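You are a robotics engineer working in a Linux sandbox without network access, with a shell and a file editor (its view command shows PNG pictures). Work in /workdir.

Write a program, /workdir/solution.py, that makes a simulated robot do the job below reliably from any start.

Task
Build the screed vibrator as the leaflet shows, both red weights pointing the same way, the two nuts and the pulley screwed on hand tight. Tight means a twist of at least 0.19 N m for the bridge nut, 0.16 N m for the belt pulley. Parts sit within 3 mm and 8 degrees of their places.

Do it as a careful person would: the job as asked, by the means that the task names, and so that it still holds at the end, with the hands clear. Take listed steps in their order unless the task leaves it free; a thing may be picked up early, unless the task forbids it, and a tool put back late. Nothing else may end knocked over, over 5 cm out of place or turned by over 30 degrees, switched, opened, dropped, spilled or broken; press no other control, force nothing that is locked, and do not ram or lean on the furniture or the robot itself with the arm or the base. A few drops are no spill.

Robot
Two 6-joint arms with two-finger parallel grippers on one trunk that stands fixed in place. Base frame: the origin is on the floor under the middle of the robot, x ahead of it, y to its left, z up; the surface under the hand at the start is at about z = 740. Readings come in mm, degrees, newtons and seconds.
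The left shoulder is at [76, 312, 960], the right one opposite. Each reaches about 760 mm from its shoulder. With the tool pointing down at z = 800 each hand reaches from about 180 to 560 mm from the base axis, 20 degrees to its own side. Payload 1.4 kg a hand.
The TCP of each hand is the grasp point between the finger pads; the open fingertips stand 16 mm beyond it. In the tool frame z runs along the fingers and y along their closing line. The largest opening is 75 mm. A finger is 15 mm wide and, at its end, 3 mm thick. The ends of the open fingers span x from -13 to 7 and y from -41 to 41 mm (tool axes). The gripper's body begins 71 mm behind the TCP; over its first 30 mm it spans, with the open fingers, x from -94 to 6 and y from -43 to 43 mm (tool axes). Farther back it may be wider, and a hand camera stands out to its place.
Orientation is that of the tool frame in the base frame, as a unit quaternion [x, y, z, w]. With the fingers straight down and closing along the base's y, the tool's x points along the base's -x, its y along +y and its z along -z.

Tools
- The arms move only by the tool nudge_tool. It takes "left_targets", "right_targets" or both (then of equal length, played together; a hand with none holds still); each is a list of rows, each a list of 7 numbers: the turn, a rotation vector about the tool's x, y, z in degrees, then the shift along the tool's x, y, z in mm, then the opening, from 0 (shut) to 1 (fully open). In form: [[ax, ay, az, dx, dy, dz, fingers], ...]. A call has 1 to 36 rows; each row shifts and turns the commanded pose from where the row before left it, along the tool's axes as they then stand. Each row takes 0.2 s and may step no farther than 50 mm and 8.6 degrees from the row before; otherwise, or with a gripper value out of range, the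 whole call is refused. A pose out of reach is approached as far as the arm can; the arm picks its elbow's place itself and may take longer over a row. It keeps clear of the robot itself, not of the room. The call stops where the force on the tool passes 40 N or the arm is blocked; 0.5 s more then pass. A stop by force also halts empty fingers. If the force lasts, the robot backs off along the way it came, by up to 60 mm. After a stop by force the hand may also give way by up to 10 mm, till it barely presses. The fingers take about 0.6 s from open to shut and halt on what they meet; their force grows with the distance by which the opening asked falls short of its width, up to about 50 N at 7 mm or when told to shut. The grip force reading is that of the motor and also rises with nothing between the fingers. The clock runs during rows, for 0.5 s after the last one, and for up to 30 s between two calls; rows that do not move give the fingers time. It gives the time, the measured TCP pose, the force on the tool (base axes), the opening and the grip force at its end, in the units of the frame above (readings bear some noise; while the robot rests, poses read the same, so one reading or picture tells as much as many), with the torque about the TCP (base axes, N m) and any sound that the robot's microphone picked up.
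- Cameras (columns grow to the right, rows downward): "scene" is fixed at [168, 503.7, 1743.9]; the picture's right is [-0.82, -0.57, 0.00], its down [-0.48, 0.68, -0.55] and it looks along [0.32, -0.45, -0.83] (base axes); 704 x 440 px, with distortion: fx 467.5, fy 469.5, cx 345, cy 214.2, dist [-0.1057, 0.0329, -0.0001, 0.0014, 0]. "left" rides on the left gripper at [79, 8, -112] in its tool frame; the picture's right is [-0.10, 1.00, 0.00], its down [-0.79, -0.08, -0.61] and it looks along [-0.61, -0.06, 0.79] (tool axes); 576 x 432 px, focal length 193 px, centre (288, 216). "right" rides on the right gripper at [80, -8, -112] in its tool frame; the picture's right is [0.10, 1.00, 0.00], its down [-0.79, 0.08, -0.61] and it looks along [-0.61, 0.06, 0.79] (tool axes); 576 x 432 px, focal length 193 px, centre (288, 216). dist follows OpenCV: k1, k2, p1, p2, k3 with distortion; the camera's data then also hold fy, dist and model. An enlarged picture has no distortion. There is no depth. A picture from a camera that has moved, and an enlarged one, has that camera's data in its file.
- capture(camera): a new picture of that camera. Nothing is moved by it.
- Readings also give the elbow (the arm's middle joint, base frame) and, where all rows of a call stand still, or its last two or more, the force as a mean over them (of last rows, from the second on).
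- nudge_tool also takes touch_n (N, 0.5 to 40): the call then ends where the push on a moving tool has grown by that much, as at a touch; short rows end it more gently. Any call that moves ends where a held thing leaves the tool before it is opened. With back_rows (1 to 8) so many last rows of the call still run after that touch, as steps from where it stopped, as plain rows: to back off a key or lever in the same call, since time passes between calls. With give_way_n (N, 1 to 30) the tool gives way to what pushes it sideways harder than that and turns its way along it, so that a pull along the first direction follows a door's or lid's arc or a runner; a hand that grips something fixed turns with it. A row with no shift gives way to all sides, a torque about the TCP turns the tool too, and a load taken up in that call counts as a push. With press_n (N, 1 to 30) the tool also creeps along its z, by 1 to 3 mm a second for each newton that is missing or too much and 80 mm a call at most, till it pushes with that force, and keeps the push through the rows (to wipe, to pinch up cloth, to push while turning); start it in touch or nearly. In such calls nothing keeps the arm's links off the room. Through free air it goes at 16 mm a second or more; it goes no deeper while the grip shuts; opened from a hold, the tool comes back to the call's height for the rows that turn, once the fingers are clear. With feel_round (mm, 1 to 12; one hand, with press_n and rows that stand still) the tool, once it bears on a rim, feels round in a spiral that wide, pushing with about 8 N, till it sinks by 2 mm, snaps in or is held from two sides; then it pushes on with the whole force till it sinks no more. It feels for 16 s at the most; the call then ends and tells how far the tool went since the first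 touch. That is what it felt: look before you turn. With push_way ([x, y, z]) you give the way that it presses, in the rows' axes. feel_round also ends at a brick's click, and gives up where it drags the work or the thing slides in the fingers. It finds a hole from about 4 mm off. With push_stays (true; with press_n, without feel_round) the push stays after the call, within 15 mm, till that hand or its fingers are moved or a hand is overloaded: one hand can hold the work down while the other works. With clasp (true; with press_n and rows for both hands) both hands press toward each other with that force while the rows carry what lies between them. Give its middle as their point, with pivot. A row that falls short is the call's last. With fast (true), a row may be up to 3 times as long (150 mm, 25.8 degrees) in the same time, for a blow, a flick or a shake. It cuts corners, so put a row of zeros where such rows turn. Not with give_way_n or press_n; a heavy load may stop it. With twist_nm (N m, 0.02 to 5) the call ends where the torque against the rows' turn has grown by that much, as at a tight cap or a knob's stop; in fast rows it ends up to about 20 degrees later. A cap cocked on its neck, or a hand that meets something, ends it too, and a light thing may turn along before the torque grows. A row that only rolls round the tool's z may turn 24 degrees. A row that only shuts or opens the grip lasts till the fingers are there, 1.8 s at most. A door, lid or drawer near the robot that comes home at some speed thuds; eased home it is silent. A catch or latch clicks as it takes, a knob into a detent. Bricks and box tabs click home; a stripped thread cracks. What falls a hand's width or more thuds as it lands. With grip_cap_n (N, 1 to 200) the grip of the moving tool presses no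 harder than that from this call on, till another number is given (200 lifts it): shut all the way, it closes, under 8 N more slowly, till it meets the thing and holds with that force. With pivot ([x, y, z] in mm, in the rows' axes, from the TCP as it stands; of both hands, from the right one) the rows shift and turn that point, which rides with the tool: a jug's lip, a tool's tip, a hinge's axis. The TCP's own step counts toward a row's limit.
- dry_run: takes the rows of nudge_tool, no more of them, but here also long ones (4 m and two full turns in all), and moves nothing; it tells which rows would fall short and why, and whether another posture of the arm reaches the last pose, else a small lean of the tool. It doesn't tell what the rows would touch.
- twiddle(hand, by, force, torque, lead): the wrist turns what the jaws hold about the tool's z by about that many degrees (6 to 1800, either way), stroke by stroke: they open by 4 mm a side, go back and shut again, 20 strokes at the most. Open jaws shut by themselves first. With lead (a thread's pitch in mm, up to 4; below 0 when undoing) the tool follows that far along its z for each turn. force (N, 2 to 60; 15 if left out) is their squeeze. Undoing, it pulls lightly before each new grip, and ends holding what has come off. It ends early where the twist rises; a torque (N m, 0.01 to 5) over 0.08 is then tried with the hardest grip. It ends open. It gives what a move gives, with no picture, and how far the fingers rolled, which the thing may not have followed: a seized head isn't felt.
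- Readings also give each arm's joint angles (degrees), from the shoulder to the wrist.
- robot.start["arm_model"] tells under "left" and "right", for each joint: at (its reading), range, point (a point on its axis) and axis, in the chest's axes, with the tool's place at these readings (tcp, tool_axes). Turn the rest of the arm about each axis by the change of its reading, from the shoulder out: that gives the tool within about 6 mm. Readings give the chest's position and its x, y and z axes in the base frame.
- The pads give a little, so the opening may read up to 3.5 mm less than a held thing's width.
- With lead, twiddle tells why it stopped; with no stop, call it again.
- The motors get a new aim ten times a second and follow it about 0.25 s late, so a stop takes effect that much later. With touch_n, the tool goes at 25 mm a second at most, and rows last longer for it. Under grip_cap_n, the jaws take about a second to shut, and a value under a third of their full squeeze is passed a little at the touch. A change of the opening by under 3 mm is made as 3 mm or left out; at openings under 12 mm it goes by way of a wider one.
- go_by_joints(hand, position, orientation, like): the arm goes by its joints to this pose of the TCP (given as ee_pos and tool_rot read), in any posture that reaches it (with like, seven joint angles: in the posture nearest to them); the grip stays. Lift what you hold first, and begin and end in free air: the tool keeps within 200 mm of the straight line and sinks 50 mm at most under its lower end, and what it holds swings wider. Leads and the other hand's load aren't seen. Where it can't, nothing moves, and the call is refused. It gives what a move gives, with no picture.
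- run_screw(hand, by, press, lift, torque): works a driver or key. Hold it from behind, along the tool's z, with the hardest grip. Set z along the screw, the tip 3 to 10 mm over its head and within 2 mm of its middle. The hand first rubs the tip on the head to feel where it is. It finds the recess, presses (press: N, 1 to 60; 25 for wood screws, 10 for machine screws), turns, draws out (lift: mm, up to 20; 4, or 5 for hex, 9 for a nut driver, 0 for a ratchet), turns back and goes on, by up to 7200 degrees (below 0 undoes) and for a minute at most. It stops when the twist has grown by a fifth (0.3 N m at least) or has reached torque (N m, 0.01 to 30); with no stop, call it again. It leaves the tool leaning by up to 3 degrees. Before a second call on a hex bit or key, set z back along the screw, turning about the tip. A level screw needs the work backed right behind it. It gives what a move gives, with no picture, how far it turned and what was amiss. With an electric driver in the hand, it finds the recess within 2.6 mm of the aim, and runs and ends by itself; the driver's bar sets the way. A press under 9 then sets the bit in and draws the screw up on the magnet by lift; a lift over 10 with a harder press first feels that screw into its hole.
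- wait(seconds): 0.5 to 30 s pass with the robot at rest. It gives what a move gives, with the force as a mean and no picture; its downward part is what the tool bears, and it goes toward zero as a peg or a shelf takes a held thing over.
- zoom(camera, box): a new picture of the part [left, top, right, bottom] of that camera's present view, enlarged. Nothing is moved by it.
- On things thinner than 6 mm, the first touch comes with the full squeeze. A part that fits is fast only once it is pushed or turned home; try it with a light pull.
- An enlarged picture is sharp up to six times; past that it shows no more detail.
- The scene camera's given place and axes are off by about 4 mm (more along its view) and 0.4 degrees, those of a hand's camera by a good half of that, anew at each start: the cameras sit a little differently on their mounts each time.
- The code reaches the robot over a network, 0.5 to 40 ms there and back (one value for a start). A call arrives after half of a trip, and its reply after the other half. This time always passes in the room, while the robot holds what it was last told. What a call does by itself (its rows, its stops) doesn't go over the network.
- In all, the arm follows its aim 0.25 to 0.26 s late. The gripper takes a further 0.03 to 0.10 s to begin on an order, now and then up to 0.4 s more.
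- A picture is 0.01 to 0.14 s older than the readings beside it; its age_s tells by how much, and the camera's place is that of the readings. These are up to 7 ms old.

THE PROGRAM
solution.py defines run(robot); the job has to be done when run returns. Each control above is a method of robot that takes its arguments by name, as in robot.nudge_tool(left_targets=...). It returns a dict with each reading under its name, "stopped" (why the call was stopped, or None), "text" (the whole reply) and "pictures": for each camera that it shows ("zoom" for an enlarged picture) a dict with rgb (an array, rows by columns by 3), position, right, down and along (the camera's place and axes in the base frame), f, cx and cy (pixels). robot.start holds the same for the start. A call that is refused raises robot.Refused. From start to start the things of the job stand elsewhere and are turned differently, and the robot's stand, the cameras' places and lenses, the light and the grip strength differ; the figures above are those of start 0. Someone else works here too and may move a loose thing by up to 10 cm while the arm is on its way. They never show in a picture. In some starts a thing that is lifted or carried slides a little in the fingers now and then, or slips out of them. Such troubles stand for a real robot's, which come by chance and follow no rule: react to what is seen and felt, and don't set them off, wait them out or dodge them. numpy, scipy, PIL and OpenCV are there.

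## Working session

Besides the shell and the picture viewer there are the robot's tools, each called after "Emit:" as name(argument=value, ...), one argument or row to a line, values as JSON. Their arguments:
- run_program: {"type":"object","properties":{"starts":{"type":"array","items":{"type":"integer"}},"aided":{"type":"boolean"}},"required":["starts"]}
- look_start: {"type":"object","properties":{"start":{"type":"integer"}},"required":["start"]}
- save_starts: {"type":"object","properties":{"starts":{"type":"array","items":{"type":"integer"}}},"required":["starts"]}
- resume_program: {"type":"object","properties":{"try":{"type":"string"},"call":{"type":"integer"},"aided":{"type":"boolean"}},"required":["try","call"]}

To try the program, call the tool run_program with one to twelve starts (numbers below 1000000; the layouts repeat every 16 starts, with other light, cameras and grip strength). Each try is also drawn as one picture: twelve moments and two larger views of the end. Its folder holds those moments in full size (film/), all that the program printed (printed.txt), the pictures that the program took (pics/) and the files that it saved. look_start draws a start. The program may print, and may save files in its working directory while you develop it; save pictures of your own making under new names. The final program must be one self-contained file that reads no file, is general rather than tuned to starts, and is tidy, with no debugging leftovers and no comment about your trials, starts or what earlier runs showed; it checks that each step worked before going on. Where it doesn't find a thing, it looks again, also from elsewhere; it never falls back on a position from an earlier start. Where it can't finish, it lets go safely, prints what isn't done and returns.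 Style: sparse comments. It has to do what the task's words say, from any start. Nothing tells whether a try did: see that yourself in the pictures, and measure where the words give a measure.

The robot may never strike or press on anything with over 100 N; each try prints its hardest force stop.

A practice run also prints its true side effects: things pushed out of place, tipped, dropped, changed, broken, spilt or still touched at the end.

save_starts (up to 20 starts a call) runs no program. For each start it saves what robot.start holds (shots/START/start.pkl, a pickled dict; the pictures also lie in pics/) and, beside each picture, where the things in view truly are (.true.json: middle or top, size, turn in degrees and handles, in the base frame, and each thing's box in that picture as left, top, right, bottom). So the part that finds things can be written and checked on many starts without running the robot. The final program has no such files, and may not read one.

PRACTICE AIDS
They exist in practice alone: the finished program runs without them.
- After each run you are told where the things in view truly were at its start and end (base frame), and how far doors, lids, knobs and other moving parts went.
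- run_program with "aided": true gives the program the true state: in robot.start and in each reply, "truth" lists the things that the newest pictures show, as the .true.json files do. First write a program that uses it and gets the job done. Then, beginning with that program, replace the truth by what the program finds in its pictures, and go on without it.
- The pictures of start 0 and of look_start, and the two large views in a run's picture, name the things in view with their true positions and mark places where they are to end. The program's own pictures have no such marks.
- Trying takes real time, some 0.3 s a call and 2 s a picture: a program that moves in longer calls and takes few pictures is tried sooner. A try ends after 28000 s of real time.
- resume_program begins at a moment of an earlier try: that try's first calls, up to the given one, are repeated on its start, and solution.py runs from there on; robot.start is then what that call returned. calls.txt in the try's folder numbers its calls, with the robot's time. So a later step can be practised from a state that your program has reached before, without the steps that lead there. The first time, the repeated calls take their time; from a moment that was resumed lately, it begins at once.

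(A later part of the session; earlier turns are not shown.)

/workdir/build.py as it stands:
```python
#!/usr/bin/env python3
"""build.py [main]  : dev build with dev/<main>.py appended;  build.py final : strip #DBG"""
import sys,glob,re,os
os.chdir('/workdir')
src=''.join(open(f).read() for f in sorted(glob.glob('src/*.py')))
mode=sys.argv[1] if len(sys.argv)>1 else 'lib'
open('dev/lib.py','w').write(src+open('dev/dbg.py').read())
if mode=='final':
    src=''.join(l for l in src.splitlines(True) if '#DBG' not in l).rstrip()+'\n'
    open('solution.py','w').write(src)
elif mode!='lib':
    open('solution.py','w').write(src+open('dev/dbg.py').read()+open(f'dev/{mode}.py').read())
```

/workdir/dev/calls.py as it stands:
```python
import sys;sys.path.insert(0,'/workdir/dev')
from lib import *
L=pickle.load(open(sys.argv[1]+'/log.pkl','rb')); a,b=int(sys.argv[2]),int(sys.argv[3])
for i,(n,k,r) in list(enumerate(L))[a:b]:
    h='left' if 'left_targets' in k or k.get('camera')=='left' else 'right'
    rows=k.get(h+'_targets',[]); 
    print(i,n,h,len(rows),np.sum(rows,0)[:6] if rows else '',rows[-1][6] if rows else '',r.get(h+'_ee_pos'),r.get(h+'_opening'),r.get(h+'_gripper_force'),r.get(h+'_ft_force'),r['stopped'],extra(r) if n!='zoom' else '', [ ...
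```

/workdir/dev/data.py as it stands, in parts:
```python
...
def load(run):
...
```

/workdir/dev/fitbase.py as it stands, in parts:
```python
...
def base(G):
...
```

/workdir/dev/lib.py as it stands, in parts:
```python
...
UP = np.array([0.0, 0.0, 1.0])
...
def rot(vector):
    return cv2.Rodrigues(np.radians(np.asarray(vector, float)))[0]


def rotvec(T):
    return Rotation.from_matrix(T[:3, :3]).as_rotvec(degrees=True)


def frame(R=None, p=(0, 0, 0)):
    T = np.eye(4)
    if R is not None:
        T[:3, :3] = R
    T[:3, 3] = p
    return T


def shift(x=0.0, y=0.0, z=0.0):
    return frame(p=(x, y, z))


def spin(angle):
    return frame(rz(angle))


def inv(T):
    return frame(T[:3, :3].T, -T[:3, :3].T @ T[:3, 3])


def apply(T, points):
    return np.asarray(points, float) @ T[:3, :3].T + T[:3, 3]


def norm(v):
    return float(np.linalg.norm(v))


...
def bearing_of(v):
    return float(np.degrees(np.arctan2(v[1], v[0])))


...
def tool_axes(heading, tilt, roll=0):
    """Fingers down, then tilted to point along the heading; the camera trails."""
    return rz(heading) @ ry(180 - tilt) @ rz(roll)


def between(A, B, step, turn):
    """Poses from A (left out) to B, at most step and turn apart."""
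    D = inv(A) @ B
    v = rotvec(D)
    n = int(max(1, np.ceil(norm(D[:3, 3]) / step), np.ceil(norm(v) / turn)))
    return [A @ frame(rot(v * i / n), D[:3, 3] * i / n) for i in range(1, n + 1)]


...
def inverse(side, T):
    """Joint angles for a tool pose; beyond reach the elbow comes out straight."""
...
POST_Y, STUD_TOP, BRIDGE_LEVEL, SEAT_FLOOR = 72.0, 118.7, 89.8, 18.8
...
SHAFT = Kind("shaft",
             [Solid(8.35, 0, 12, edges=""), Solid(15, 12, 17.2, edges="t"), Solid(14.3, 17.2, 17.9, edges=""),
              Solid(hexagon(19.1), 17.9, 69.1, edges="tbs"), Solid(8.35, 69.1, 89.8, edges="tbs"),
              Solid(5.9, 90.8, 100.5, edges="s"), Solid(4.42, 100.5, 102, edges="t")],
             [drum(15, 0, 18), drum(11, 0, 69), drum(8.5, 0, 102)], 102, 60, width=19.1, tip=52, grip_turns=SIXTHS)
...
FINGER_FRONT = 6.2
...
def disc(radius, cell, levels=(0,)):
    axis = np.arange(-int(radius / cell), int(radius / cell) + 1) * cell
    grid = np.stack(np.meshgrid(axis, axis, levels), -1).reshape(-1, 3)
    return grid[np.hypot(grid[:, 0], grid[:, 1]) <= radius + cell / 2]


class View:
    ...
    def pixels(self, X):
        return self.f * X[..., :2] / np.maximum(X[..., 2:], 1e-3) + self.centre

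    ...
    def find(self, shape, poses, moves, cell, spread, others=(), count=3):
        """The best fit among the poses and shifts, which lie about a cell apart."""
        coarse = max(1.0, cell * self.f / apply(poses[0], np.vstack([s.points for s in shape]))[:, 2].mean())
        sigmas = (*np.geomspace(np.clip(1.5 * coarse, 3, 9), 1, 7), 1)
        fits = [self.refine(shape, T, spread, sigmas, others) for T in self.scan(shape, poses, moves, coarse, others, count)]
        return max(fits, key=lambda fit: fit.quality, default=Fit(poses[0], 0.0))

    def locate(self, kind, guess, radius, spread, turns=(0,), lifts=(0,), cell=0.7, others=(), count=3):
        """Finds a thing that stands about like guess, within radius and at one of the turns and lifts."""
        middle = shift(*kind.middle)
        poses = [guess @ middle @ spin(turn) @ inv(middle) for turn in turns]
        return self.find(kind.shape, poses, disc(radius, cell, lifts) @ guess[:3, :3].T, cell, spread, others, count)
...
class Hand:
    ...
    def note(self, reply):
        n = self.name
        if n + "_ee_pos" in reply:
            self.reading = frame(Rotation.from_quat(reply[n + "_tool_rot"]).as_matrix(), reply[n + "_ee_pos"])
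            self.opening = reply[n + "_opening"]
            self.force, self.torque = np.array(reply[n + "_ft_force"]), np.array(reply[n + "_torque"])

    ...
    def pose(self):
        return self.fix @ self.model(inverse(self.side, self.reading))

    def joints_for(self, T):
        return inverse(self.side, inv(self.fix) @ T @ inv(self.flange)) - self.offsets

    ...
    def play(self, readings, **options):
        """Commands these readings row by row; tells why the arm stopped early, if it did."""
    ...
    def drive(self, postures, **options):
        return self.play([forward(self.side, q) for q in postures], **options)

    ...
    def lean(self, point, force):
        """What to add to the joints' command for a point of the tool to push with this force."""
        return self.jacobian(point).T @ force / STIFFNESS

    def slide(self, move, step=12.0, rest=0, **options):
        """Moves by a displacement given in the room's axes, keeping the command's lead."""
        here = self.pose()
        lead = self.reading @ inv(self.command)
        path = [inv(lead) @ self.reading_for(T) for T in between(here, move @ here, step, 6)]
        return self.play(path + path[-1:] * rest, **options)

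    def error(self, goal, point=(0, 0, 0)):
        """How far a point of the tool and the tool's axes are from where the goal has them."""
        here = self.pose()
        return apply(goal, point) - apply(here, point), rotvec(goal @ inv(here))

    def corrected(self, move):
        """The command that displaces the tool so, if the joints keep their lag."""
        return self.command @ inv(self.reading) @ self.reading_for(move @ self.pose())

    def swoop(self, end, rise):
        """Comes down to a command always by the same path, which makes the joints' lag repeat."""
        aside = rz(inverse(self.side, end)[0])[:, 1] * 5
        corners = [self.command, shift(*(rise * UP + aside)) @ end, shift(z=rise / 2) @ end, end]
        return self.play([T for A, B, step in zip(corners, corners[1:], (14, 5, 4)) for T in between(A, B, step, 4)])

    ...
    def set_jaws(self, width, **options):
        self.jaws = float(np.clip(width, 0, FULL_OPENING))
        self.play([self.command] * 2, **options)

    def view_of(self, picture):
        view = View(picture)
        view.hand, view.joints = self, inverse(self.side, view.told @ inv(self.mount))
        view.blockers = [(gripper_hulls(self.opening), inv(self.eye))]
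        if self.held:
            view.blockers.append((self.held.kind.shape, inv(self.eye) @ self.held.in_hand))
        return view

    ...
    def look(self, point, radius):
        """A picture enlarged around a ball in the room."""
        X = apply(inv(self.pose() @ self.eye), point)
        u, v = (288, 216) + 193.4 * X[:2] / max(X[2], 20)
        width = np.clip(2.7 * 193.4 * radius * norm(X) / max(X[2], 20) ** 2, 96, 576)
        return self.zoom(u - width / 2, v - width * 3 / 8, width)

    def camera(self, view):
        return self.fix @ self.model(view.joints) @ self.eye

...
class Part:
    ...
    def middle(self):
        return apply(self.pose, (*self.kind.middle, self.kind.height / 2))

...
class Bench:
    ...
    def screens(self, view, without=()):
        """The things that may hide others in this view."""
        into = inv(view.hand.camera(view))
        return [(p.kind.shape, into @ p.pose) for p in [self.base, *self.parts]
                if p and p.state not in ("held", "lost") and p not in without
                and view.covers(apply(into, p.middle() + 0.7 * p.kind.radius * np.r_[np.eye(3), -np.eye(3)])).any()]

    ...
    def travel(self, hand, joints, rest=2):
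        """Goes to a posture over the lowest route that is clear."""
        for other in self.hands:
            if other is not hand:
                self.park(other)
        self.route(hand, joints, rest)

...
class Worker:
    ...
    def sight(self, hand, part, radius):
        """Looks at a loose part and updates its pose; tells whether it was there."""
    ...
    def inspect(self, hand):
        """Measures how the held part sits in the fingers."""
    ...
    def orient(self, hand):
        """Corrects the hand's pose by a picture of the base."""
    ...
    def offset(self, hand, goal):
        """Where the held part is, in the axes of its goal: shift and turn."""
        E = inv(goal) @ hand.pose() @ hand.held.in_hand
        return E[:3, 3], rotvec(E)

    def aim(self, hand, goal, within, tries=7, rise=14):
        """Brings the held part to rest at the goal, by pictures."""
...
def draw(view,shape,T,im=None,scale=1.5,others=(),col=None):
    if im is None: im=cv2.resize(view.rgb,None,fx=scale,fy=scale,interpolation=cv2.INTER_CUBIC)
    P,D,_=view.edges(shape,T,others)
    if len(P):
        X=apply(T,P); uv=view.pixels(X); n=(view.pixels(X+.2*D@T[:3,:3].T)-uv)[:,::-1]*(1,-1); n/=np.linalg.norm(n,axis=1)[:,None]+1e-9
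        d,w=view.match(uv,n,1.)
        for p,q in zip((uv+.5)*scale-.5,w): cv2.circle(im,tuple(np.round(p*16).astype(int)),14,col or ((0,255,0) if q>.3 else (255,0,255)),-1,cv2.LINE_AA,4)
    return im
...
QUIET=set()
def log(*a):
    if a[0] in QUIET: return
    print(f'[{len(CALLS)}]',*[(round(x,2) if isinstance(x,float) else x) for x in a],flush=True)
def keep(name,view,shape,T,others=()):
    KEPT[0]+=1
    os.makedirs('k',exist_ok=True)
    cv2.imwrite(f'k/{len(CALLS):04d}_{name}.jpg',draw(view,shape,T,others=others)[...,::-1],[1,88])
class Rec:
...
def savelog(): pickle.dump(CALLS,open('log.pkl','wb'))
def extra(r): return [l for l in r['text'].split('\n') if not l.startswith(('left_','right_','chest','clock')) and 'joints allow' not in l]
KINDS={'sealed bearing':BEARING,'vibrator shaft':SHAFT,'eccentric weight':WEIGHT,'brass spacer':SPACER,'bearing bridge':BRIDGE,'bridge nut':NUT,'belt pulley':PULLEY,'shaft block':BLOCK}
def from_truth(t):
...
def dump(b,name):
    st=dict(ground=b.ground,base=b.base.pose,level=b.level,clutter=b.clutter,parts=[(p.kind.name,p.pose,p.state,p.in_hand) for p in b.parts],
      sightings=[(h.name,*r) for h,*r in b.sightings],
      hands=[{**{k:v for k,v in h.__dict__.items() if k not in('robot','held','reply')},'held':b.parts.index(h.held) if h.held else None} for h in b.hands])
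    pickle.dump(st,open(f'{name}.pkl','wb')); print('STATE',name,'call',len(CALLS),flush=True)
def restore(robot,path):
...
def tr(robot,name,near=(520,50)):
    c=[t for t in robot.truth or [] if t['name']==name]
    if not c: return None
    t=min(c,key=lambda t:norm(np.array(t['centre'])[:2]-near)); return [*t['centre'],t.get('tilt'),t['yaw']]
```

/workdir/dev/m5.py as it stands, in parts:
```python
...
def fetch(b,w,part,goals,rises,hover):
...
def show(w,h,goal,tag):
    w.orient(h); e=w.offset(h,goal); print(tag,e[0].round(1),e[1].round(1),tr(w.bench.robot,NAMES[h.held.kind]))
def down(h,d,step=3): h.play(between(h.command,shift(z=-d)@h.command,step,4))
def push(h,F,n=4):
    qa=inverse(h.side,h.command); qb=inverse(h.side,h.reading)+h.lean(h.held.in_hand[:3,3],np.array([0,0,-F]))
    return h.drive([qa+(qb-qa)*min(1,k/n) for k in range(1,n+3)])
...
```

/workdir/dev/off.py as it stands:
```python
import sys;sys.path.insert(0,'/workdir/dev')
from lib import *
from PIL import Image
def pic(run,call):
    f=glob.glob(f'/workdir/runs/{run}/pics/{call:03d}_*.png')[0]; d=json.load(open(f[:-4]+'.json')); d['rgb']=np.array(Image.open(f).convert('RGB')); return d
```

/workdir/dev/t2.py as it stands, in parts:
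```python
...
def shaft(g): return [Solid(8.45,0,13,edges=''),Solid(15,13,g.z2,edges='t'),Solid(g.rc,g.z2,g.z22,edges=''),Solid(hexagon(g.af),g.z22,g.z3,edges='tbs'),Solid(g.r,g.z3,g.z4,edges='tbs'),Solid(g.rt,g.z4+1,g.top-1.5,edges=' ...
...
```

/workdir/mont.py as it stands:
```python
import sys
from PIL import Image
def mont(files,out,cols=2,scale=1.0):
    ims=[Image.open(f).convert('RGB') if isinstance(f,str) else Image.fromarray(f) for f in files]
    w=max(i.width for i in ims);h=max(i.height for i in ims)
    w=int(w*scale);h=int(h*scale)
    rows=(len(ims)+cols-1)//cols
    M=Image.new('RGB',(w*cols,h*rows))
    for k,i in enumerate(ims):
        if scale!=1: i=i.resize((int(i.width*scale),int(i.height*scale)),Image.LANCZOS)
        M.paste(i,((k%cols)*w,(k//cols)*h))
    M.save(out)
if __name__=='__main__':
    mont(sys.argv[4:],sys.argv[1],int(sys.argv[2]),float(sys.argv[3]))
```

View /workdir/v/a.png

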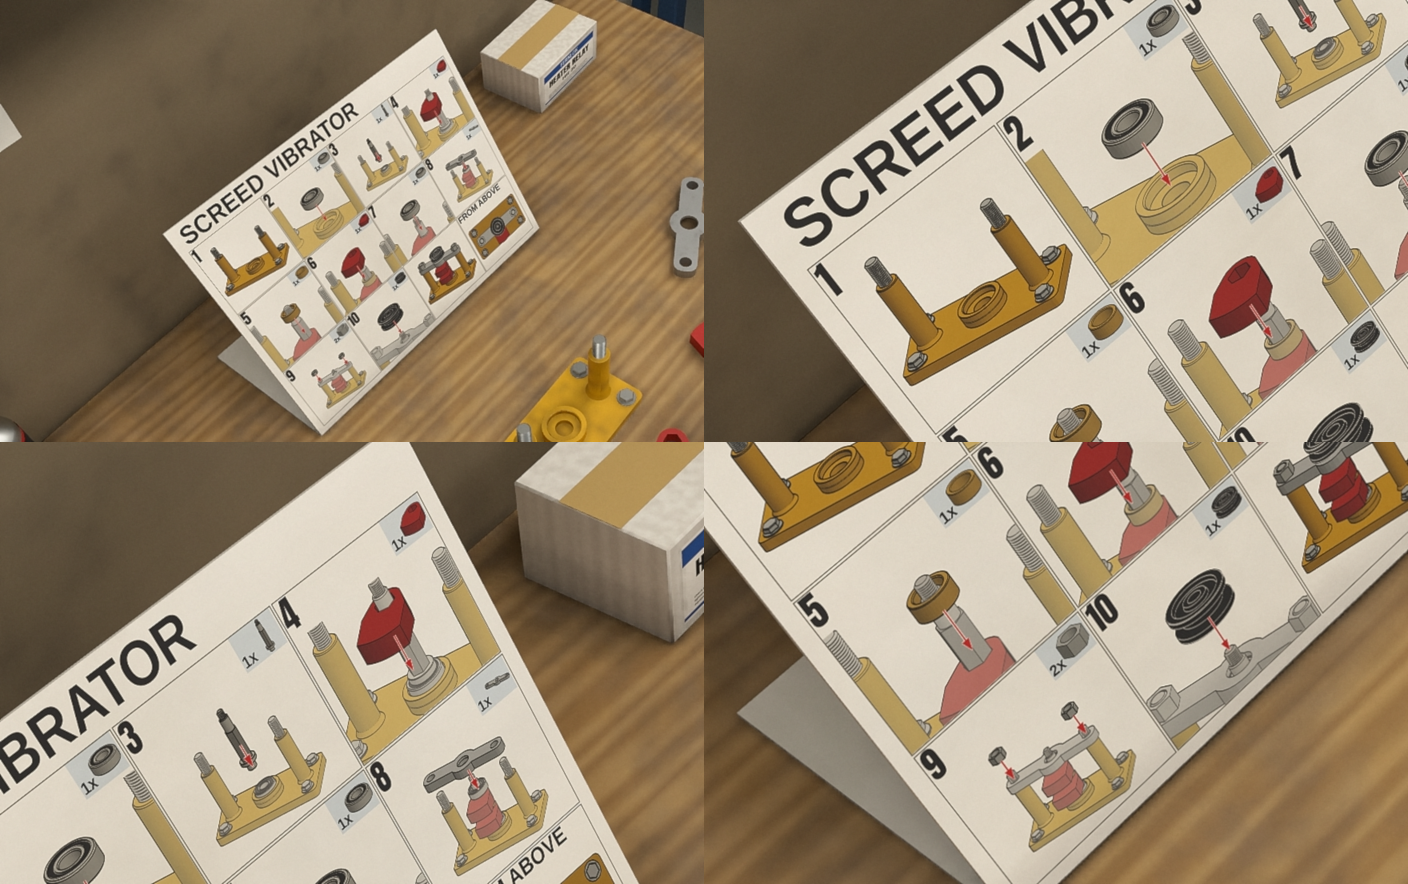

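```bash
cd /workdir; for r in 026_start1 026_start8; do grep -n -i "shaft" runs/$r/printed.txt | head -5; ls runs/$r/pics/*.png | tail -3; head -3 runs/$r/calls.txt; ls runs/$r/k | grep sight| tail -3; done
```

```text
2:[41] shaft l t22  not seen
runs/026_start1/pics/262_zoom.png
runs/026_start1/pics/270_zoom.png
runs/026_start1/pics/273_zoom.png
1 1.0 s nudge_tool
2 1.9 s nudge_tool
3 4.0 s nudge_tool
0206_sight.jpg
0223_sight.jpg
0228_sight.jpg
2:[41] shaft l t22  not seen
runs/026_start8/pics/273_zoom.png
runs/026_start8/pics/280_zoom.png
runs/026_start8/pics/283_zoom.png
1 1.0 s nudge_tool
2 1.9 s nudge_tool
3 4.7 s nudge_tool
0214_sight.jpg
0233_sight.jpg
0238_sight.jpg
```

```bash
cd /workdir; cat > dev/t4.py <<'E'
from off import *
for run in ('026_start1','026_start8'):
    b=restore(None,f'/workdir/runs/{run}/s0.pkl')
    C=pickle.load(open(f'/workdir/runs/{run}/log.pkl','rb'))
    i=[i for i in range(41,50) if C[i][0]=='zoom'][0]
    n,k,d=C[i]; h=[h for h in b.hands if h.name==k['camera']][0]; h.note(d)
    print(i,k,[f[-14:] for f in sorted(glob.glob(f'/workdir/runs/{run}/pics/04*.png'))])
    v=h.view_of(pic(run,i+1)); part=[p for p in b.parts if p.kind is SHAFT][0]
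    cam=h.camera(v); t=time.time(); print(part.pose[:3,3],v.pixels(apply(inv(cam),part.middle())))
    fit=v.locate(SHAFT,inv(cam)@part.pose,25,(0.7,0.7,6,9,9,4),range(0,60,6),(-4,0,4),0.6,b.screens(v,[part]))
    print(fit.quality,fit.seen,(cam@fit.pose)[:3,3]-part.pose[:3,3],time.time()-t)
    cv2.imwrite(f'/workdir/v/{run}.png',draw(v,SHAFT.shape,fit.pose)[...,::-1])
E
cd dev; python3 t4.py; cd ..; python3 mont.py v/a.png 2 0.8 v/026_start1.png v/026_start8.png
```

```text
42 {'camera': 'left', 'box': [160, 54, 412, 243]} ['s/041_zoom.png', 's/043_zoom.png', 's/046_zoom.png', 's/048_zoom.png']
[500. 295. 740.] [ 1.43e+08 -1.03e+08]
0.0 0.0 [0. 0. 0.] 0.037195444107055664
42 {'camera': 'left', 'box': [153, 47, 413, 242]} ['s/040_zoom.png', 's/042_zoom.png', 's/044_zoom.png', 's/047_zoom.png', 's/049_zoom.png']Traceback (most recent call last):
  File "/workdir/dev/t4.py", line 8, in <module>
    v=h.view_of(pic(run,i+1)); part=[p for p in b.parts if p.kind is SHAFT][0]
                ~~~^^^^^^^^^
  File "/workdir/dev/off.py", line 5, in pic
    f=glob.glob(f'/workdir/runs/{run}/pics/{call:03d}_*.png')[0]; d=json.load(open(f[:-4]+'.json')); d['rgb']=np.array(Image.open(f).convert('RGB')); return d
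      ~~~~~~~~~~~~~~~~~~~~~~~~~~~~~~~~~~~~~~~~~~~~~~~~~~~~~~~^^^
IndexError: list index out of range
Traceback (most recent call last):
  File "/workdir/mont.py", line 14, in <module>
    mont(sys.argv[4:],sys.argv[1],int(sys.argv[2]),float(sys.argv[3]))
    ~~~~^^^^^^^^^^^^^^^^^^^^^^^^^^^^^^^^^^^^^^^^^^^^^^^^^^^^^^^^^^^^^^
  File "/workdir/mont.py", line 4, in mont
    ims=[Image.open(f).convert('RGB') if isinstance(f,str) else Image.fromarray(f) for f in files]
         ~~~~~~~~~~^^^
FileNotFoundError: [Errno 2] No such file or directory: 'v/026_start8.png'
```

```bash
cd /workdir; cat runs/026_start1/pics/043_zoom.json; echo; sed -n 38,48p runs/026_start1/calls.txt;  sed -n 38,48p runs/026_start8/calls.txt; python3 - <<'E'
import pickle
C=pickle.load(open('/workdir/runs/026_start1/log.pkl','rb'))
print(C[42][2]['pictures'])
E
```

```text
{"position": [348.1, 82.3, 960.9], "right": [0.687, 0.7197, 0.1007], "down": [0.1459, -0.2723, 0.9511], "along": [0.7119, -0.6387, -0.292], "f": 546.1, "cx": 271.1, "cy": 389.6, "age_s": 0.121}
38 62.5 s nudge_tool
39 62.5 s zoom
40 69.5 s nudge_tool
41 69.6 s capture
42 74.4 s nudge_tool
43 74.4 s zoom
44 79.0 s nudge_tool
45 83.5 s nudge_tool
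46 83.6 s zoom
47 84.7 s nudge_tool
48 85.5 s nudge_tool
38 65.7 s nudge_tool
39 65.7 s zoom
40 70.8 s nudge_tool
41 70.8 s capture
42 74.8 s nudge_tool
43 74.8 s zoom
44 77.9 s nudge_tool
45 77.9 s zoom
46 78.9 s nudge_tool
47 79.7 s nudge_tool
48 80.4 s nudge_tool
{'zoom': {'position': array([376.3, 275. , 932.5]), 'right': array([-0.2537,  0.9639,  0.081 ]), 'down': array([0.5285, 0.068 , 0.8462]), 'along': array([ 0.8101,  0.2575, -0.5267]), 'f': 442.1, 'cx': 292.6, 'cy': 370.3, 'age_s': 0.115}}
```

```bash
cd /workdir; cat > dev/off.py <<'E'
import sys;sys.path.insert(0,'/workdir/dev')
from lib import *
from PIL import Image
_c={}
def calls(run):
    if run not in _c: _c[run]=pickle.load(open(f'/workdir/runs/{run}/log.pkl','rb'))
    return _c[run]
def pic(run,i):
    """picture of the i-th (0-based) logged call"""
    p=list(calls(run)[i][2]['pictures'].values())[0]
    for f in sorted(glob.glob(f'/workdir/runs/{run}/pics/*.json')):
        if 'true' in f: continue
        d=json.load(open(f))
        if np.allclose(d['position'],p['position']) and abs(d['f']-p['f'])<.01 and abs(d['cx']-p['cx'])<.01 and abs(d.get('age_s',0)-p.get('age_s',0))<1e-4:
            d['rgb']=np.array(Image.open(f[:-5]+'.png').convert('RGB')); return d
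def view_at(b,run,i):
    n,k,d=calls(run)[i]; h=[h for h in b.hands if h.name==k['camera']][0]; h.note(d); return h,h.view_of(pic(run,i))
E
cat > dev/t4.py <<'E'
from off import *
for run in ('026_start1','026_start8'):
    b=restore(None,f'/workdir/runs/{run}/s0.pkl'); C=calls(run)
    i=[i for i in range(41,50) if C[i][0]=='zoom'][0]
    h,v=view_at(b,run,i); part=[p for p in b.parts if p.kind is SHAFT][0]
    cam=h.camera(v); t=time.time(); print(part.pose[:3,3],v.pixels(apply(inv(cam),part.middle())))
    fit=v.locate(SHAFT,inv(cam)@part.pose,25,(0.7,0.7,6,9,9,4),range(0,60,6),(-4,0,4),0.6,b.screens(v,[part]))
    print(fit.quality,fit.seen,(cam@fit.pose)[:3,3]-part.pose[:3,3],time.time()-t)
    cv2.imwrite(f'/workdir/v/{run}.png',draw(v,SHAFT.shape,fit.pose)[...,::-1])
E
cd dev; python3 t4.py; cd ..; python3 mont.py v/a.png 2 0.8 v/026_start1.png v/026_start8.png
```

```text
[500. 295. 740.] [290.2  219.37]
0.8010362234334608 1.0 [ 11.11 -16.94  -3.32] 0.2712249755859375
[459. 431. 740.] [289.61 215.78]
0.8379692599337406 1.0 [12.88 -8.51 -0.23] 0.23460149765014648
```

View /workdir/v/a.png

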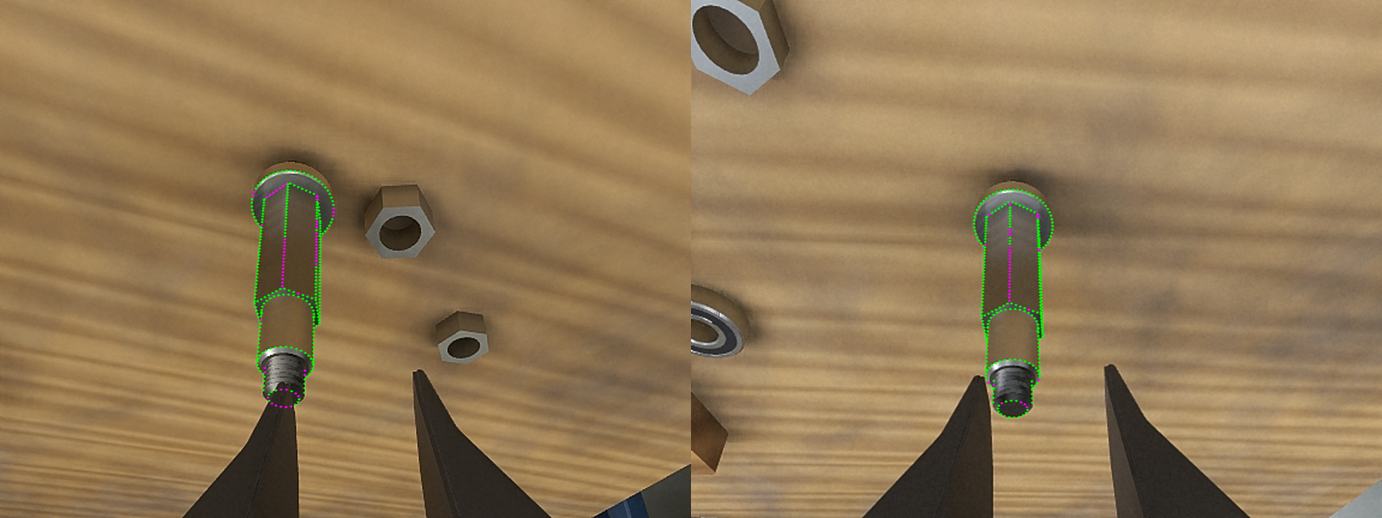

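```bash
cd /workdir; cat >> dev/x.py <<'E'
def sight_shaft(w,hand):
    b=w.bench; shaft=[p for p in b.parts if p.kind is SHAFT][0]
    stand=b.base.pose@shift(z=SEAT_FLOOR+.2)@spin(bearing_of((inv(b.base.pose)@shaft.pose)[:,0]))
    view=hand.look(apply(stand,(0,0,85)),32); into=inv(hand.camera(view)); others=b.screens(view,[shaft])
    poses=[into@stand@shift(z=6)@frame(rot(v))@shift(z=-6) for v in disc(6,1.5)]
    t=time.time()
    fit=view.find(SHAFT.shape[3:],poses,disc(1.5,.5)@(into@stand)[:3,:3].T,.4,(2,2,3,.5,.5,.5),others)
    keep('shaft',view,SHAFT.shape[3:],fit.pose,others)
    E=inv(stand)@inv(into)@fit.pose; log('shaft',fit.quality,fit.seen,E[:3,3],rotvec(E),apply(E,(0,0,95)),time.time()-t,tr(b.robot,'vibrator shaft'))
    shaft.pose=inv(into)@fit.pose
    return shaft.pose
def along(h,v,step=3): return h.play(between(h.command,shift(*v)@h.command,step,4))
E
cat dev/x.py > dev/m5.py; cat >> dev/m5.py <<'E'
def run(robot):
    robot=Rec(robot); QUIET.update(['cal','base','yellow','fingers','orient','sight','grip error'])
    try:
        b=restore(robot,'/workdir/runs/030_start0/s7.pkl'); w=Worker(b); B=b.base.pose
        part=b.parts[5]; goals=[B@shift(z=88)@spin(a) for a in range(0,360,10)]
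        plan=fetch(b,w,part,goals,(0,25,50),62); h=plan.hand
        w.orient(h); S=sight_shaft(w,h); dump(b,'s8')
        goal=S@shift(z=69.1); goal=goal@spin(bearing_of(plan.goal[:,0])-bearing_of(goal[:,0]))
        w.aim(h,goal@shift(z=38),.7); show(w,h,goal,'hover')
        along(h,-42*goal[:3,2]); show(w,h,goal,'down'); print(tr(robot,'vibrator shaft'))
        push(h,3); show(w,h,goal,'push'); print(tr(robot,'vibrator shaft')); dump(b,'s9')
    finally: savelog()
E
python3 build.py m5
```

```text
(no output)
```

Emit:
resume_program(
  try="030_start0",
  call=322,
  aided=true,
)

```text
start 0: the program ran to its end; ended at 381 s after 34 calls; force stops 0; side effects: wj bearing2 is still touched; picture: runs/031_start0/film.png
truly, at the start (base frame, mm): sealed bearing middle [527.0, 433.0, 746.0], turned -153.0 degrees; vibrator shaft middle [502.0, 280.0, 791.0], turned -90.0 degrees; eccentric weight middle [395.0, 4.0, 749.0], turned -145.0 degrees; brass spacer middle [337.0, 166.0, 746.0], turned -17.0 degrees; eccentric weight middle [433.0, -167.0, 749.0], turned 69.0 degrees; sealed bearing middle [712.0, 381.0, 746.0], turned 69.0 degrees; bearing bridge middle [572.0, -321.0, 747.0], turned 118.0 degrees; bridge nut middle [421.0, 115.0, 746.0], turned 77.0 degrees; bridge nut middle [514.0, 329.0, 746.0], turned 152.0 degrees; belt pulley middle [401.0, -424.0, 750.0], turned -50.0 degrees
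truly, at the end (base frame, mm): vibrator shaft middle [520.0, 49.0, 810.0], turned -90.0 degrees; eccentric weight middle [504.0, 50.0, 786.0], turned -90.0 degrees; brass spacer middle [520.0, 49.0, 802.0], turned 2.0 degrees; eccentric weight middle [503.0, 49.0, 817.0], turned -90.0 degrees; sealed bearing middle [521.0, 49.0, 851.0], turned 48.0 degrees; bearing bridge middle [572.0, -321.0, 747.0], turned 118.0 degrees; bridge nut middle [421.0, 115.0, 746.0], turned 77.0 degrees; bridge nut middle [514.0, 329.0, 746.0], turned 152.0 degrees; belt pulley middle [401.0, -424.0, 750.0], turned -50.0 degrees; shaft block middle [600.0, 250.0, 755.0], turned -90.0 degrees; leaflet middle [847.0, 6.0, 873.0], turned -92.0 degrees
[0] plan left 24.87 7.0 42.0 -11.23
[18] held bearing 0.83 0.96 [ 0.17 -0.29  1.33] [-0.27 -0.13 -0.  ] 38.8
[20] held bearing 0.84 0.96 [ 0.04  0.02 -0.03] [ 0.06  0.04 -0.  ] 38.8
[22] shaft 0.88 0.48 [ 0.43  0.77 -0.09] [ 1.42 -0.04 -0.24] [ 0.35 -1.58 94.88] 0.22 [519.0, 49.0, 810.0, 1, -90.0]
STATE s8 call 22
[25] aim [ 3.4  -0.25  6.28] [-0.55 -0.3   0.16]
[27] aim [-0.9  -0.64 -0.01] [-0.36 -0.2  -0.16]
[29] aim [-0.12 -0.64 -0.55] [-0.31 -0.23 -0.29]
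hover [ 0.  -0.7 37.3] [-0.3 -0.2 -0.3] [519.0, 49.0, 872.0, 2, 48.0]
down [ 1.2 -4.  17.9] [-1.8 -0.9 -0.1] [523.0, 47.0, 852.0, 1, 48.0]
[522.0, 48.0, 810.0, 2, -90.0]
push [ 0.9 -1.2 16.4] [-1.1 -0.9 -0.2] [521.0, 49.0, 851.0, 1, 48.0]
[520.0, 49.0, 810.0, 0, -90.0]
STATE s9 call 34
```

```bash
cd /workdir; tail -3 runs/031_start0/calls.txt; python3 mont.py v/a.png 2 0.8 runs/031_start0/k/0022_shaft.jpg runs/031_start0/k/0034_orient.jpg; cat dev/x.py > dev/m5.py; cat >> dev/m5.py <<'E'
def run(robot):
    robot=Rec(robot); QUIET.update(['cal','base','yellow','fingers','orient','sight','grip error'])
    try:
        b=restore(robot,'/workdir/runs/031_start0/s9.pkl'); w=Worker(b); B=b.base.pose
        part=b.parts[5]; h=[h for h in b.hands if h.held][0]
        goal=B@shift(z=88); goal=goal@spin(bearing_of((h.pose()@part.in_hand)[:,0])-bearing_of(goal[:,0]))
        for F in (3,5,8,11,14,18,22,26):
            push(h,F); show(w,h,goal,F); print(tr(robot,'vibrator shaft'),h.force)
            if w.offset(h,goal)[0][2]<1: break
        w.inspect(h)
        dump(b,'s10')
    finally: savelog()
E
python3 build.py m5
```

```text
354 379.6 s zoom
355 381.4 s nudge_tool
356 381.4 s zoom
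```

View /workdir/v/a.png

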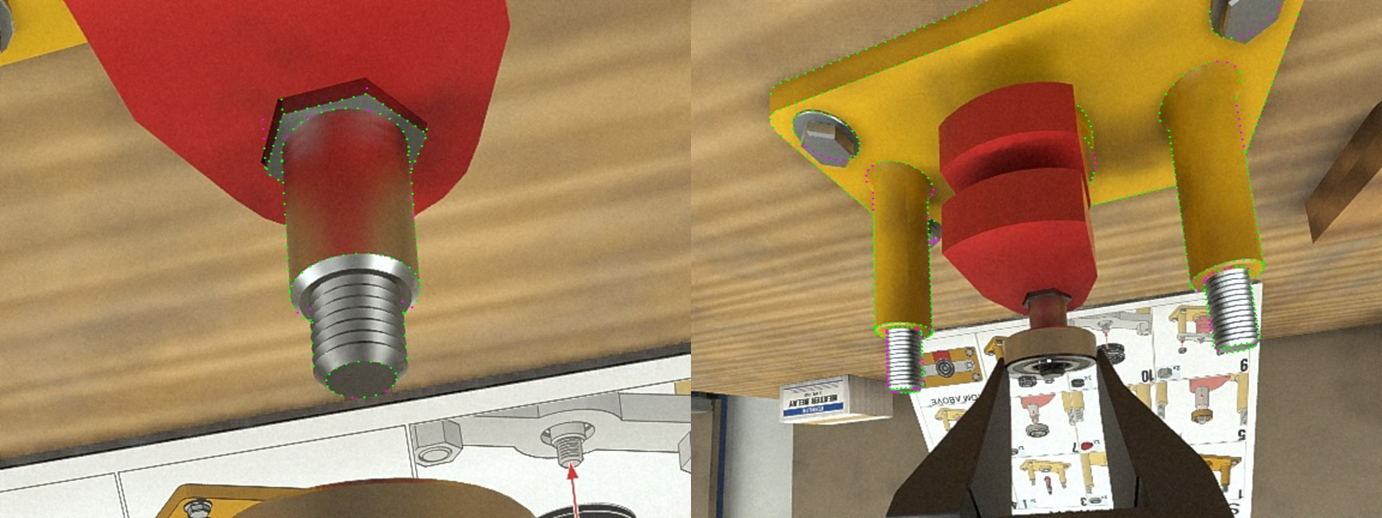

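Emit:
resume_program(
  try="031_start0",
  call=356,
  aided=true,
)

```text
start 0: the program crashed; ended at 396 s after 17 calls; force stops 0; side effects: wj bearing2 is still touched; picture: runs/032_start0/film.png
truly, at the start (base frame, mm): sealed bearing middle [527.0, 433.0, 746.0], turned -153.0 degrees; vibrator shaft middle [502.0, 280.0, 791.0], turned -90.0 degrees; eccentric weight middle [395.0, 4.0, 749.0], turned -145.0 degrees; brass spacer middle [337.0, 166.0, 746.0], turned -17.0 degrees; eccentric weight middle [433.0, -167.0, 749.0], turned 69.0 degrees; sealed bearing middle [712.0, 381.0, 746.0], turned 69.0 degrees; bearing bridge middle [572.0, -321.0, 747.0], turned 118.0 degrees; bridge nut middle [421.0, 115.0, 746.0], turned 77.0 degrees; bridge nut middle [514.0, 329.0, 746.0], turned 152.0 degrees; belt pulley middle [401.0, -424.0, 750.0], turned -50.0 degrees
truly, at the end (base frame, mm): vibrator shaft middle [520.0, 49.0, 810.0], turned -91.0 degrees; eccentric weight middle [503.0, 50.0, 786.0], turned -91.0 degrees; eccentric weight middle [503.0, 49.0, 817.0], turned -91.0 degrees; sealed bearing middle [521.0, 49.0, 850.0], turned 47.0 degrees; bearing bridge middle [572.0, -321.0, 747.0], turned 118.0 degrees; bridge nut middle [421.0, 115.0, 746.0], turned 77.0 degrees; bridge nut middle [514.0, 329.0, 746.0], turned 152.0 degrees; belt pulley middle [401.0, -424.0, 750.0], turned -50.0 degrees; shaft block middle [600.0, 250.0, 755.0], turned -90.0 degrees; leaflet middle [847.0, 6.0, 873.0], turned -92.0 degrees
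3 [ 0.9 -1.6 16.9] [-2.5 -2.1  0.1] [521.0, 49.0, 851.0, 14, 48.0]
[520.0, 49.0, 810.0, 0, -91.0] [-0.5  1.1  1.9]
5 [ 0.7 -1.6 17.2] [-2.6 -2.2  0.1] [522.0, 49.0, 851.0, 14, 48.0]
[520.0, 49.0, 810.0, 0, -91.0] [1.1 0.2 4.7]
8 [ 1.1 -1.8 17. ] [-2.6 -2.2  0. ] [522.0, 49.0, 851.0, 14, 48.0]
[520.0, 49.0, 810.0, 0, -91.0] [ 1.1 -0.7  7.7]
11 [ 0.7 -1.5 17.1] [-2.7 -2.3  0.2] [522.0, 49.0, 851.0, 13, 48.0]
[520.0, 49.0, 810.0, 0, -91.0] [ 0.6 -0.4 11.1]
14 [ 0.8 -1.7 16.8] [-2.7 -2.5  0.3] [521.0, 49.0, 851.0, 13, 48.0]
[520.0, 49.0, 810.0, 0, -91.0] [ 1.6 -0.3 12.9]
18 [ 0.6 -1.4 16.7] [-2.7 -2.5  0.4] [521.0, 49.0, 851.0, 13, 48.0]
[520.0, 49.0, 810.0, 0, -91.0] [-1.  -0.8 18. ]
22 [ 0.5 -1.5 16.3] [-2.5 -2.5  0.4] [521.0, 49.0, 851.0, 12, 48.0]
[520.0, 49.0, 810.0, 0, -91.0] [-0.5 -0.5 20.4]
26 [ 0.7 -1.7 15.7] [-2.7 -2.5  0.4] [521.0, 49.0, 850.0, 10, 47.0]
[520.0, 49.0, 810.0, 0, -91.0] [ 2.3 -2.1 22.9]
[17] held bearing 0.34 0.91 [-3.11 -0.79  3.12] [ 1.3   0.28 -0.  ] 38.9
Traceback (most recent call last):
  File "solution.py", line 1324, in run
    w.inspect(h)
    ~~~~~~~~~^^^
  File "solution.py", line 1130, in inspect
    raise Slipped(f"the {kind.name} sits askew in the fingers")
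<run_path>.Slipped: the bearing sits askew in the fingers
```

```bash
cd /workdir; ls runs/032_start0/k; python3 mont.py v/a.png 2 0.8 runs/032_start0/k/0002_orient.jpg runs/032_start0/k/0016_orient.jpg runs/032_start0/k/0017_held.jpg runs/031_start0/k/0031_orient.jpg runs/031_start0/k/0032_orient.jpg; python3 dev/calls.py runs/031_start0 29 34 left
```

```text
0002_orient.jpg
0004_orient.jpg
0006_orient.jpg
0008_orient.jpg
0010_orient.jpg
0012_orient.jpg
0014_orient.jpg
0016_orient.jpg
0017_held.jpg
29 zoom left 0   None None None None None  []
30 nudge_tool left 15 [ 0.   0.   0.  28.3  2.  31. ] 0.0 [516.5, 48.2, 865.8] 38.8 49.6 [-4.2, 0.9, 7.2] None [] []
31 zoom left 0   None None None None None  []
32 nudge_tool left 6 [ -0.96   2.98   1.22   9.6    5.2  -10.2 ] 0.0 [513.6, 49.4, 864.9] 38.8 50.1 [1.7, -1.3, 4.1] None [] []
33 zoom left 0   None None None None None  []Traceback (most recent call last):
  File "/workdir/mont.py", line 14, in <module>
    mont(sys.argv[4:],sys.argv[1],int(sys.argv[2]),float(sys.argv[3]))
    ~~~~^^^^^^^^^^^^^^^^^^^^^^^^^^^^^^^^^^^^^^^^^^^^^^^^^^^^^^^^^^^^^^
  File "/workdir/mont.py", line 4, in mont
    ims=[Image.open(f).convert('RGB') if isinstance(f,str) else Image.fromarray(f) for f in files]
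         ~~~~~~~~~~^^^
    fp = builtins.open(filename, "rb")
FileNotFoundError: [Errno 2] No such file or directory: 'runs/031_start0/k/0031_orient.jpg'
```

```bash
cd /workdir; python3 mont.py v/a.png 2 0.8 runs/031_start0/k/0032_orient.jpg runs/031_start0/k/0034_orient.jpg runs/032_start0/k/0002_orient.jpg runs/032_start0/k/0017_held.jpg
```

```text
(no output)
```

View /workdir/v/a.png

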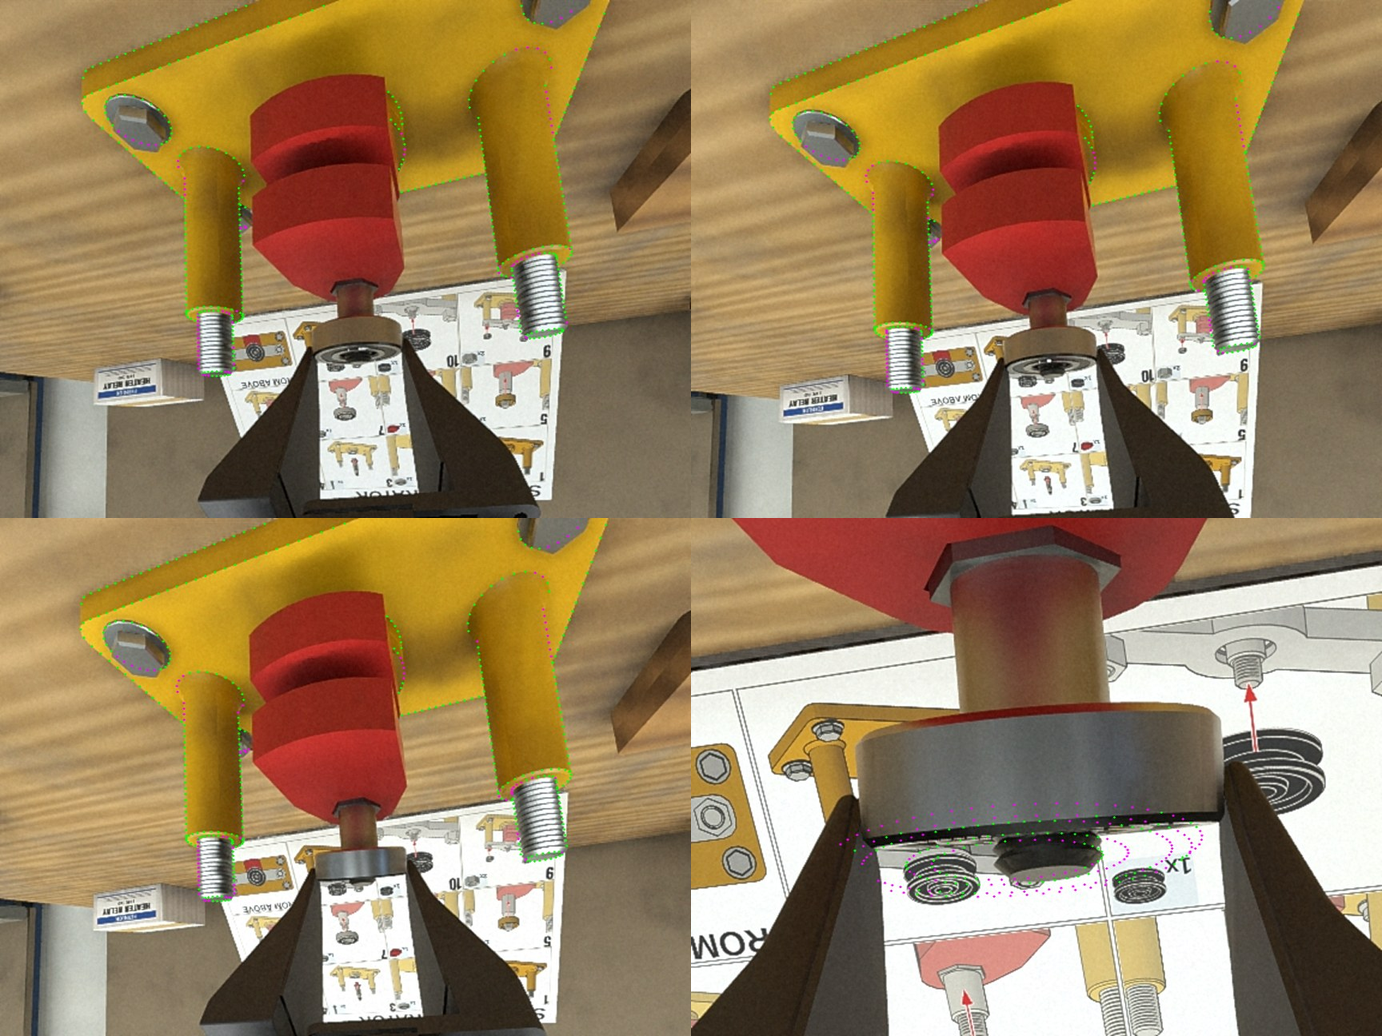

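```bash
cd /workdir; cat >> dev/x.py <<'E'
TIPS=np.array([FINGER_FRONT-.7,0,14.6])
def pushp(h,F,point=TIPS,n=4,way=-UP):
    qa=inverse(h.side,h.command); qb=inverse(h.side,h.reading)+h.lean(point,F*way)
    return h.drive([qa+(qb-qa)*min(1,k/n) for k in range(1,n+3)])
def tips_to(w,h,R,p,within=.8,rise=12):
    goal=frame(R,p-R@TIPS)
    for i in range(6):
        w.orient(h); miss,turn=h.error(goal,TIPS); log('tips',miss,turn)
        if norm(miss[:2])<within and abs(miss[2])<2 and i: return
        t=apply(h.pose(),TIPS); h.swoop(h.corrected(shift(*(t+miss*(1 if i<2 else .7)))@frame(rot(turn*(i<2)))@shift(*-t)),rise)
E
cat dev/x.py > dev/m5.py; cat >> dev/m5.py <<'E'
def run(robot):
    robot=Rec(robot); QUIET.update(['cal','base','yellow','fingers','orient','grip error'])
    try:
        b=restore(robot,'/workdir/runs/031_start0/s9.pkl'); w=Worker(b); B=b.base.pose
        part=b.parts[5]; h=[h for h in b.hands if h.held][0]
        w.orient(h); print(tr(robot,'sealed bearing'))
        part.pose=h.pose()@part.in_hand; h.held=None; part.state='fitted'
        h.set_jaws(54); w.orient(h); print(tr(robot,'sealed bearing')); h.slide(shift(z=40),8); w.orient(h); w.sight(h,part,7);print(tr(robot,'sealed bearing'),tr(robot,'vibrator shaft'))
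        dump(b,'s10')
        R=tool_axes(-25,20); top=apply(part.pose,(0,0,12)); h.jaws=26
        b.travel(h,h.joints_for(frame(R,top+25*UP-R@TIPS)))
        tips_to(w,h,R,top+5*UP); down(h,7)
        for F in (2,4,7,10,14,18,23,28):
            pushp(h,F); w.orient(h); t=apply(inv(B)@h.pose(),TIPS); print(F,t,tr(robot,'sealed bearing'),tr(robot,'vibrator shaft'))
            if t[2]<101: break
        pushp(h,0); h.slide(shift(z=40),8); w.orient(h); print(tr(robot,'sealed bearing'),tr(robot,'vibrator shaft'))
        part.pose=B@shift(z=88); dump(b,'s11')
    finally: savelog()
E
python3 build.py m5
```

```text
(no output)
```

Emit:
resume_program(
  try="031_start0",
  call=356,
  aided=true,
)

```text
start 0: the program ran to its end; ended at 409 s after 32 calls; force stops 0; side effects: none; picture: runs/033_start0/film.png
truly, at the start (base frame, mm): sealed bearing middle [527.0, 433.0, 746.0], turned -153.0 degrees; vibrator shaft middle [502.0, 280.0, 791.0], turned -90.0 degrees; eccentric weight middle [395.0, 4.0, 749.0], turned -145.0 degrees; brass spacer middle [337.0, 166.0, 746.0], turned -17.0 degrees; eccentric weight middle [433.0, -167.0, 749.0], turned 69.0 degrees; sealed bearing middle [712.0, 381.0, 746.0], turned 69.0 degrees; bearing bridge middle [572.0, -321.0, 747.0], turned 118.0 degrees; bridge nut middle [421.0, 115.0, 746.0], turned 77.0 degrees; bridge nut middle [514.0, 329.0, 746.0], turned 152.0 degrees; belt pulley middle [401.0, -424.0, 750.0], turned -50.0 degrees
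truly, at the end (base frame, mm): vibrator shaft middle [520.0, 49.0, 810.0], turned -90.0 degrees; eccentric weight middle [503.0, 50.0, 786.0], turned -90.0 degrees; eccentric weight middle [503.0, 49.0, 817.0], turned -90.0 degrees; sealed bearing middle [520.0, 49.0, 835.0], turned 47.0 degrees; bearing bridge middle [572.0, -321.0, 747.0], turned 118.0 degrees; bridge nut middle [421.0, 115.0, 746.0], turned 77.0 degrees; bridge nut middle [514.0, 329.0, 746.0], turned 152.0 degrees; belt pulley middle [401.0, -424.0, 750.0], turned -50.0 degrees; shaft block middle [600.0, 250.0, 755.0], turned -90.0 degrees; leaflet middle [847.0, 6.0, 873.0], turned -92.0 degrees
[522.0, 49.0, 851.0, 14, 48.0]
[522.0, 49.0, 851.0, 14, 48.0]
[6] sight bearing 0.19 0.92 [-6.22  0.63  0.27] 2.87
[522.0, 49.0, 851.0, 14, 48.0] [520.0, 49.0, 810.0, 0, -91.0]
STATE s10 call 6
[8] tips [  0.49   2.46 -23.57] [-0.15  0.4  -0.3 ]
[10] tips [-1.5  -3.43  1.82] [ 0.18 -0.38 -0.01]
[12] tips [ 0.57 -0.73  1.46] [-0.13 -0.31 -0.01]
[14] tips [ 0.04 -0.09 -0.3 ] [-0.11 -0.19 -0.04]
2 [  0.7   -0.89 118.1 ] [521.0, 49.0, 851.0, 13, 47.0] [520.0, 49.0, 810.0, 0, -91.0]
4 [  0.9   -0.78 117.82] [521.0, 49.0, 851.0, 13, 47.0] [520.0, 49.0, 810.0, 0, -91.0]
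7 [ -0.76  -0.37 116.64] [521.0, 49.0, 850.0, 5, 47.0] [520.0, 49.0, 810.0, 0, -91.0]
10 [ -2.8    0.38 114.31] [520.0, 50.0, 848.0, 6, 47.0] [520.0, 49.0, 810.0, 0, -91.0]
14 [ -2.5    0.28 114.13] [520.0, 50.0, 848.0, 6, 47.0] [520.0, 49.0, 810.0, 0, -90.0]
18 [ -2.48   0.46 113.9 ] [520.0, 50.0, 848.0, 6, 47.0] [520.0, 49.0, 810.0, 0, -90.0]
23 [ -1.85  -0.01 100.69] [520.0, 49.0, 835.0, 3, 47.0] [520.0, 49.0, 810.0, 0, -90.0]
[520.0, 49.0, 835.0, 3, 47.0] [520.0, 49.0, 810.0, 0, -90.0]
STATE s11 call 32
```

```bash
cd /workdir; tail -1 runs/033_start0/calls.txt; cat dev/x.py > dev/m5.py; cat >> dev/m5.py <<'E'
def run(robot):
    robot=Rec(robot); QUIET.update(['cal','base','yellow','fingers','orient','grip error','sight'])
    try:
        b=restore(robot,'/workdir/runs/033_start0/s11.pkl'); w=Worker(b); B=b.base.pose
        part=b.parts[6]; goals=[B@shift(z=90)@spin(a) for a in (90,270)]
        plan=fetch(b,w,part,goals,(0,25,50),58); h=plan.hand; goal=plan.goal
        w.orient(h); S=sight_shaft(w,h); dump(b,'s12')
        w.aim(h,goal@shift(z=37),.7); show(w,h,goal,'hover')
        down(h,40); show(w,h,goal,'down'); print(tr(robot,'vibrator shaft')); dump(b,'s13')
        for F in (2,4,7,10):
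            push(h,F); show(w,h,goal,F); print(tr(robot,'vibrator shaft'))
            if w.offset(h,goal)[0][2]<1: break
        w.inspect(h); dump(b,'s14')
    finally: savelog()
E
python3 build.py m5
```

```text
388 408.7 s zoom
```

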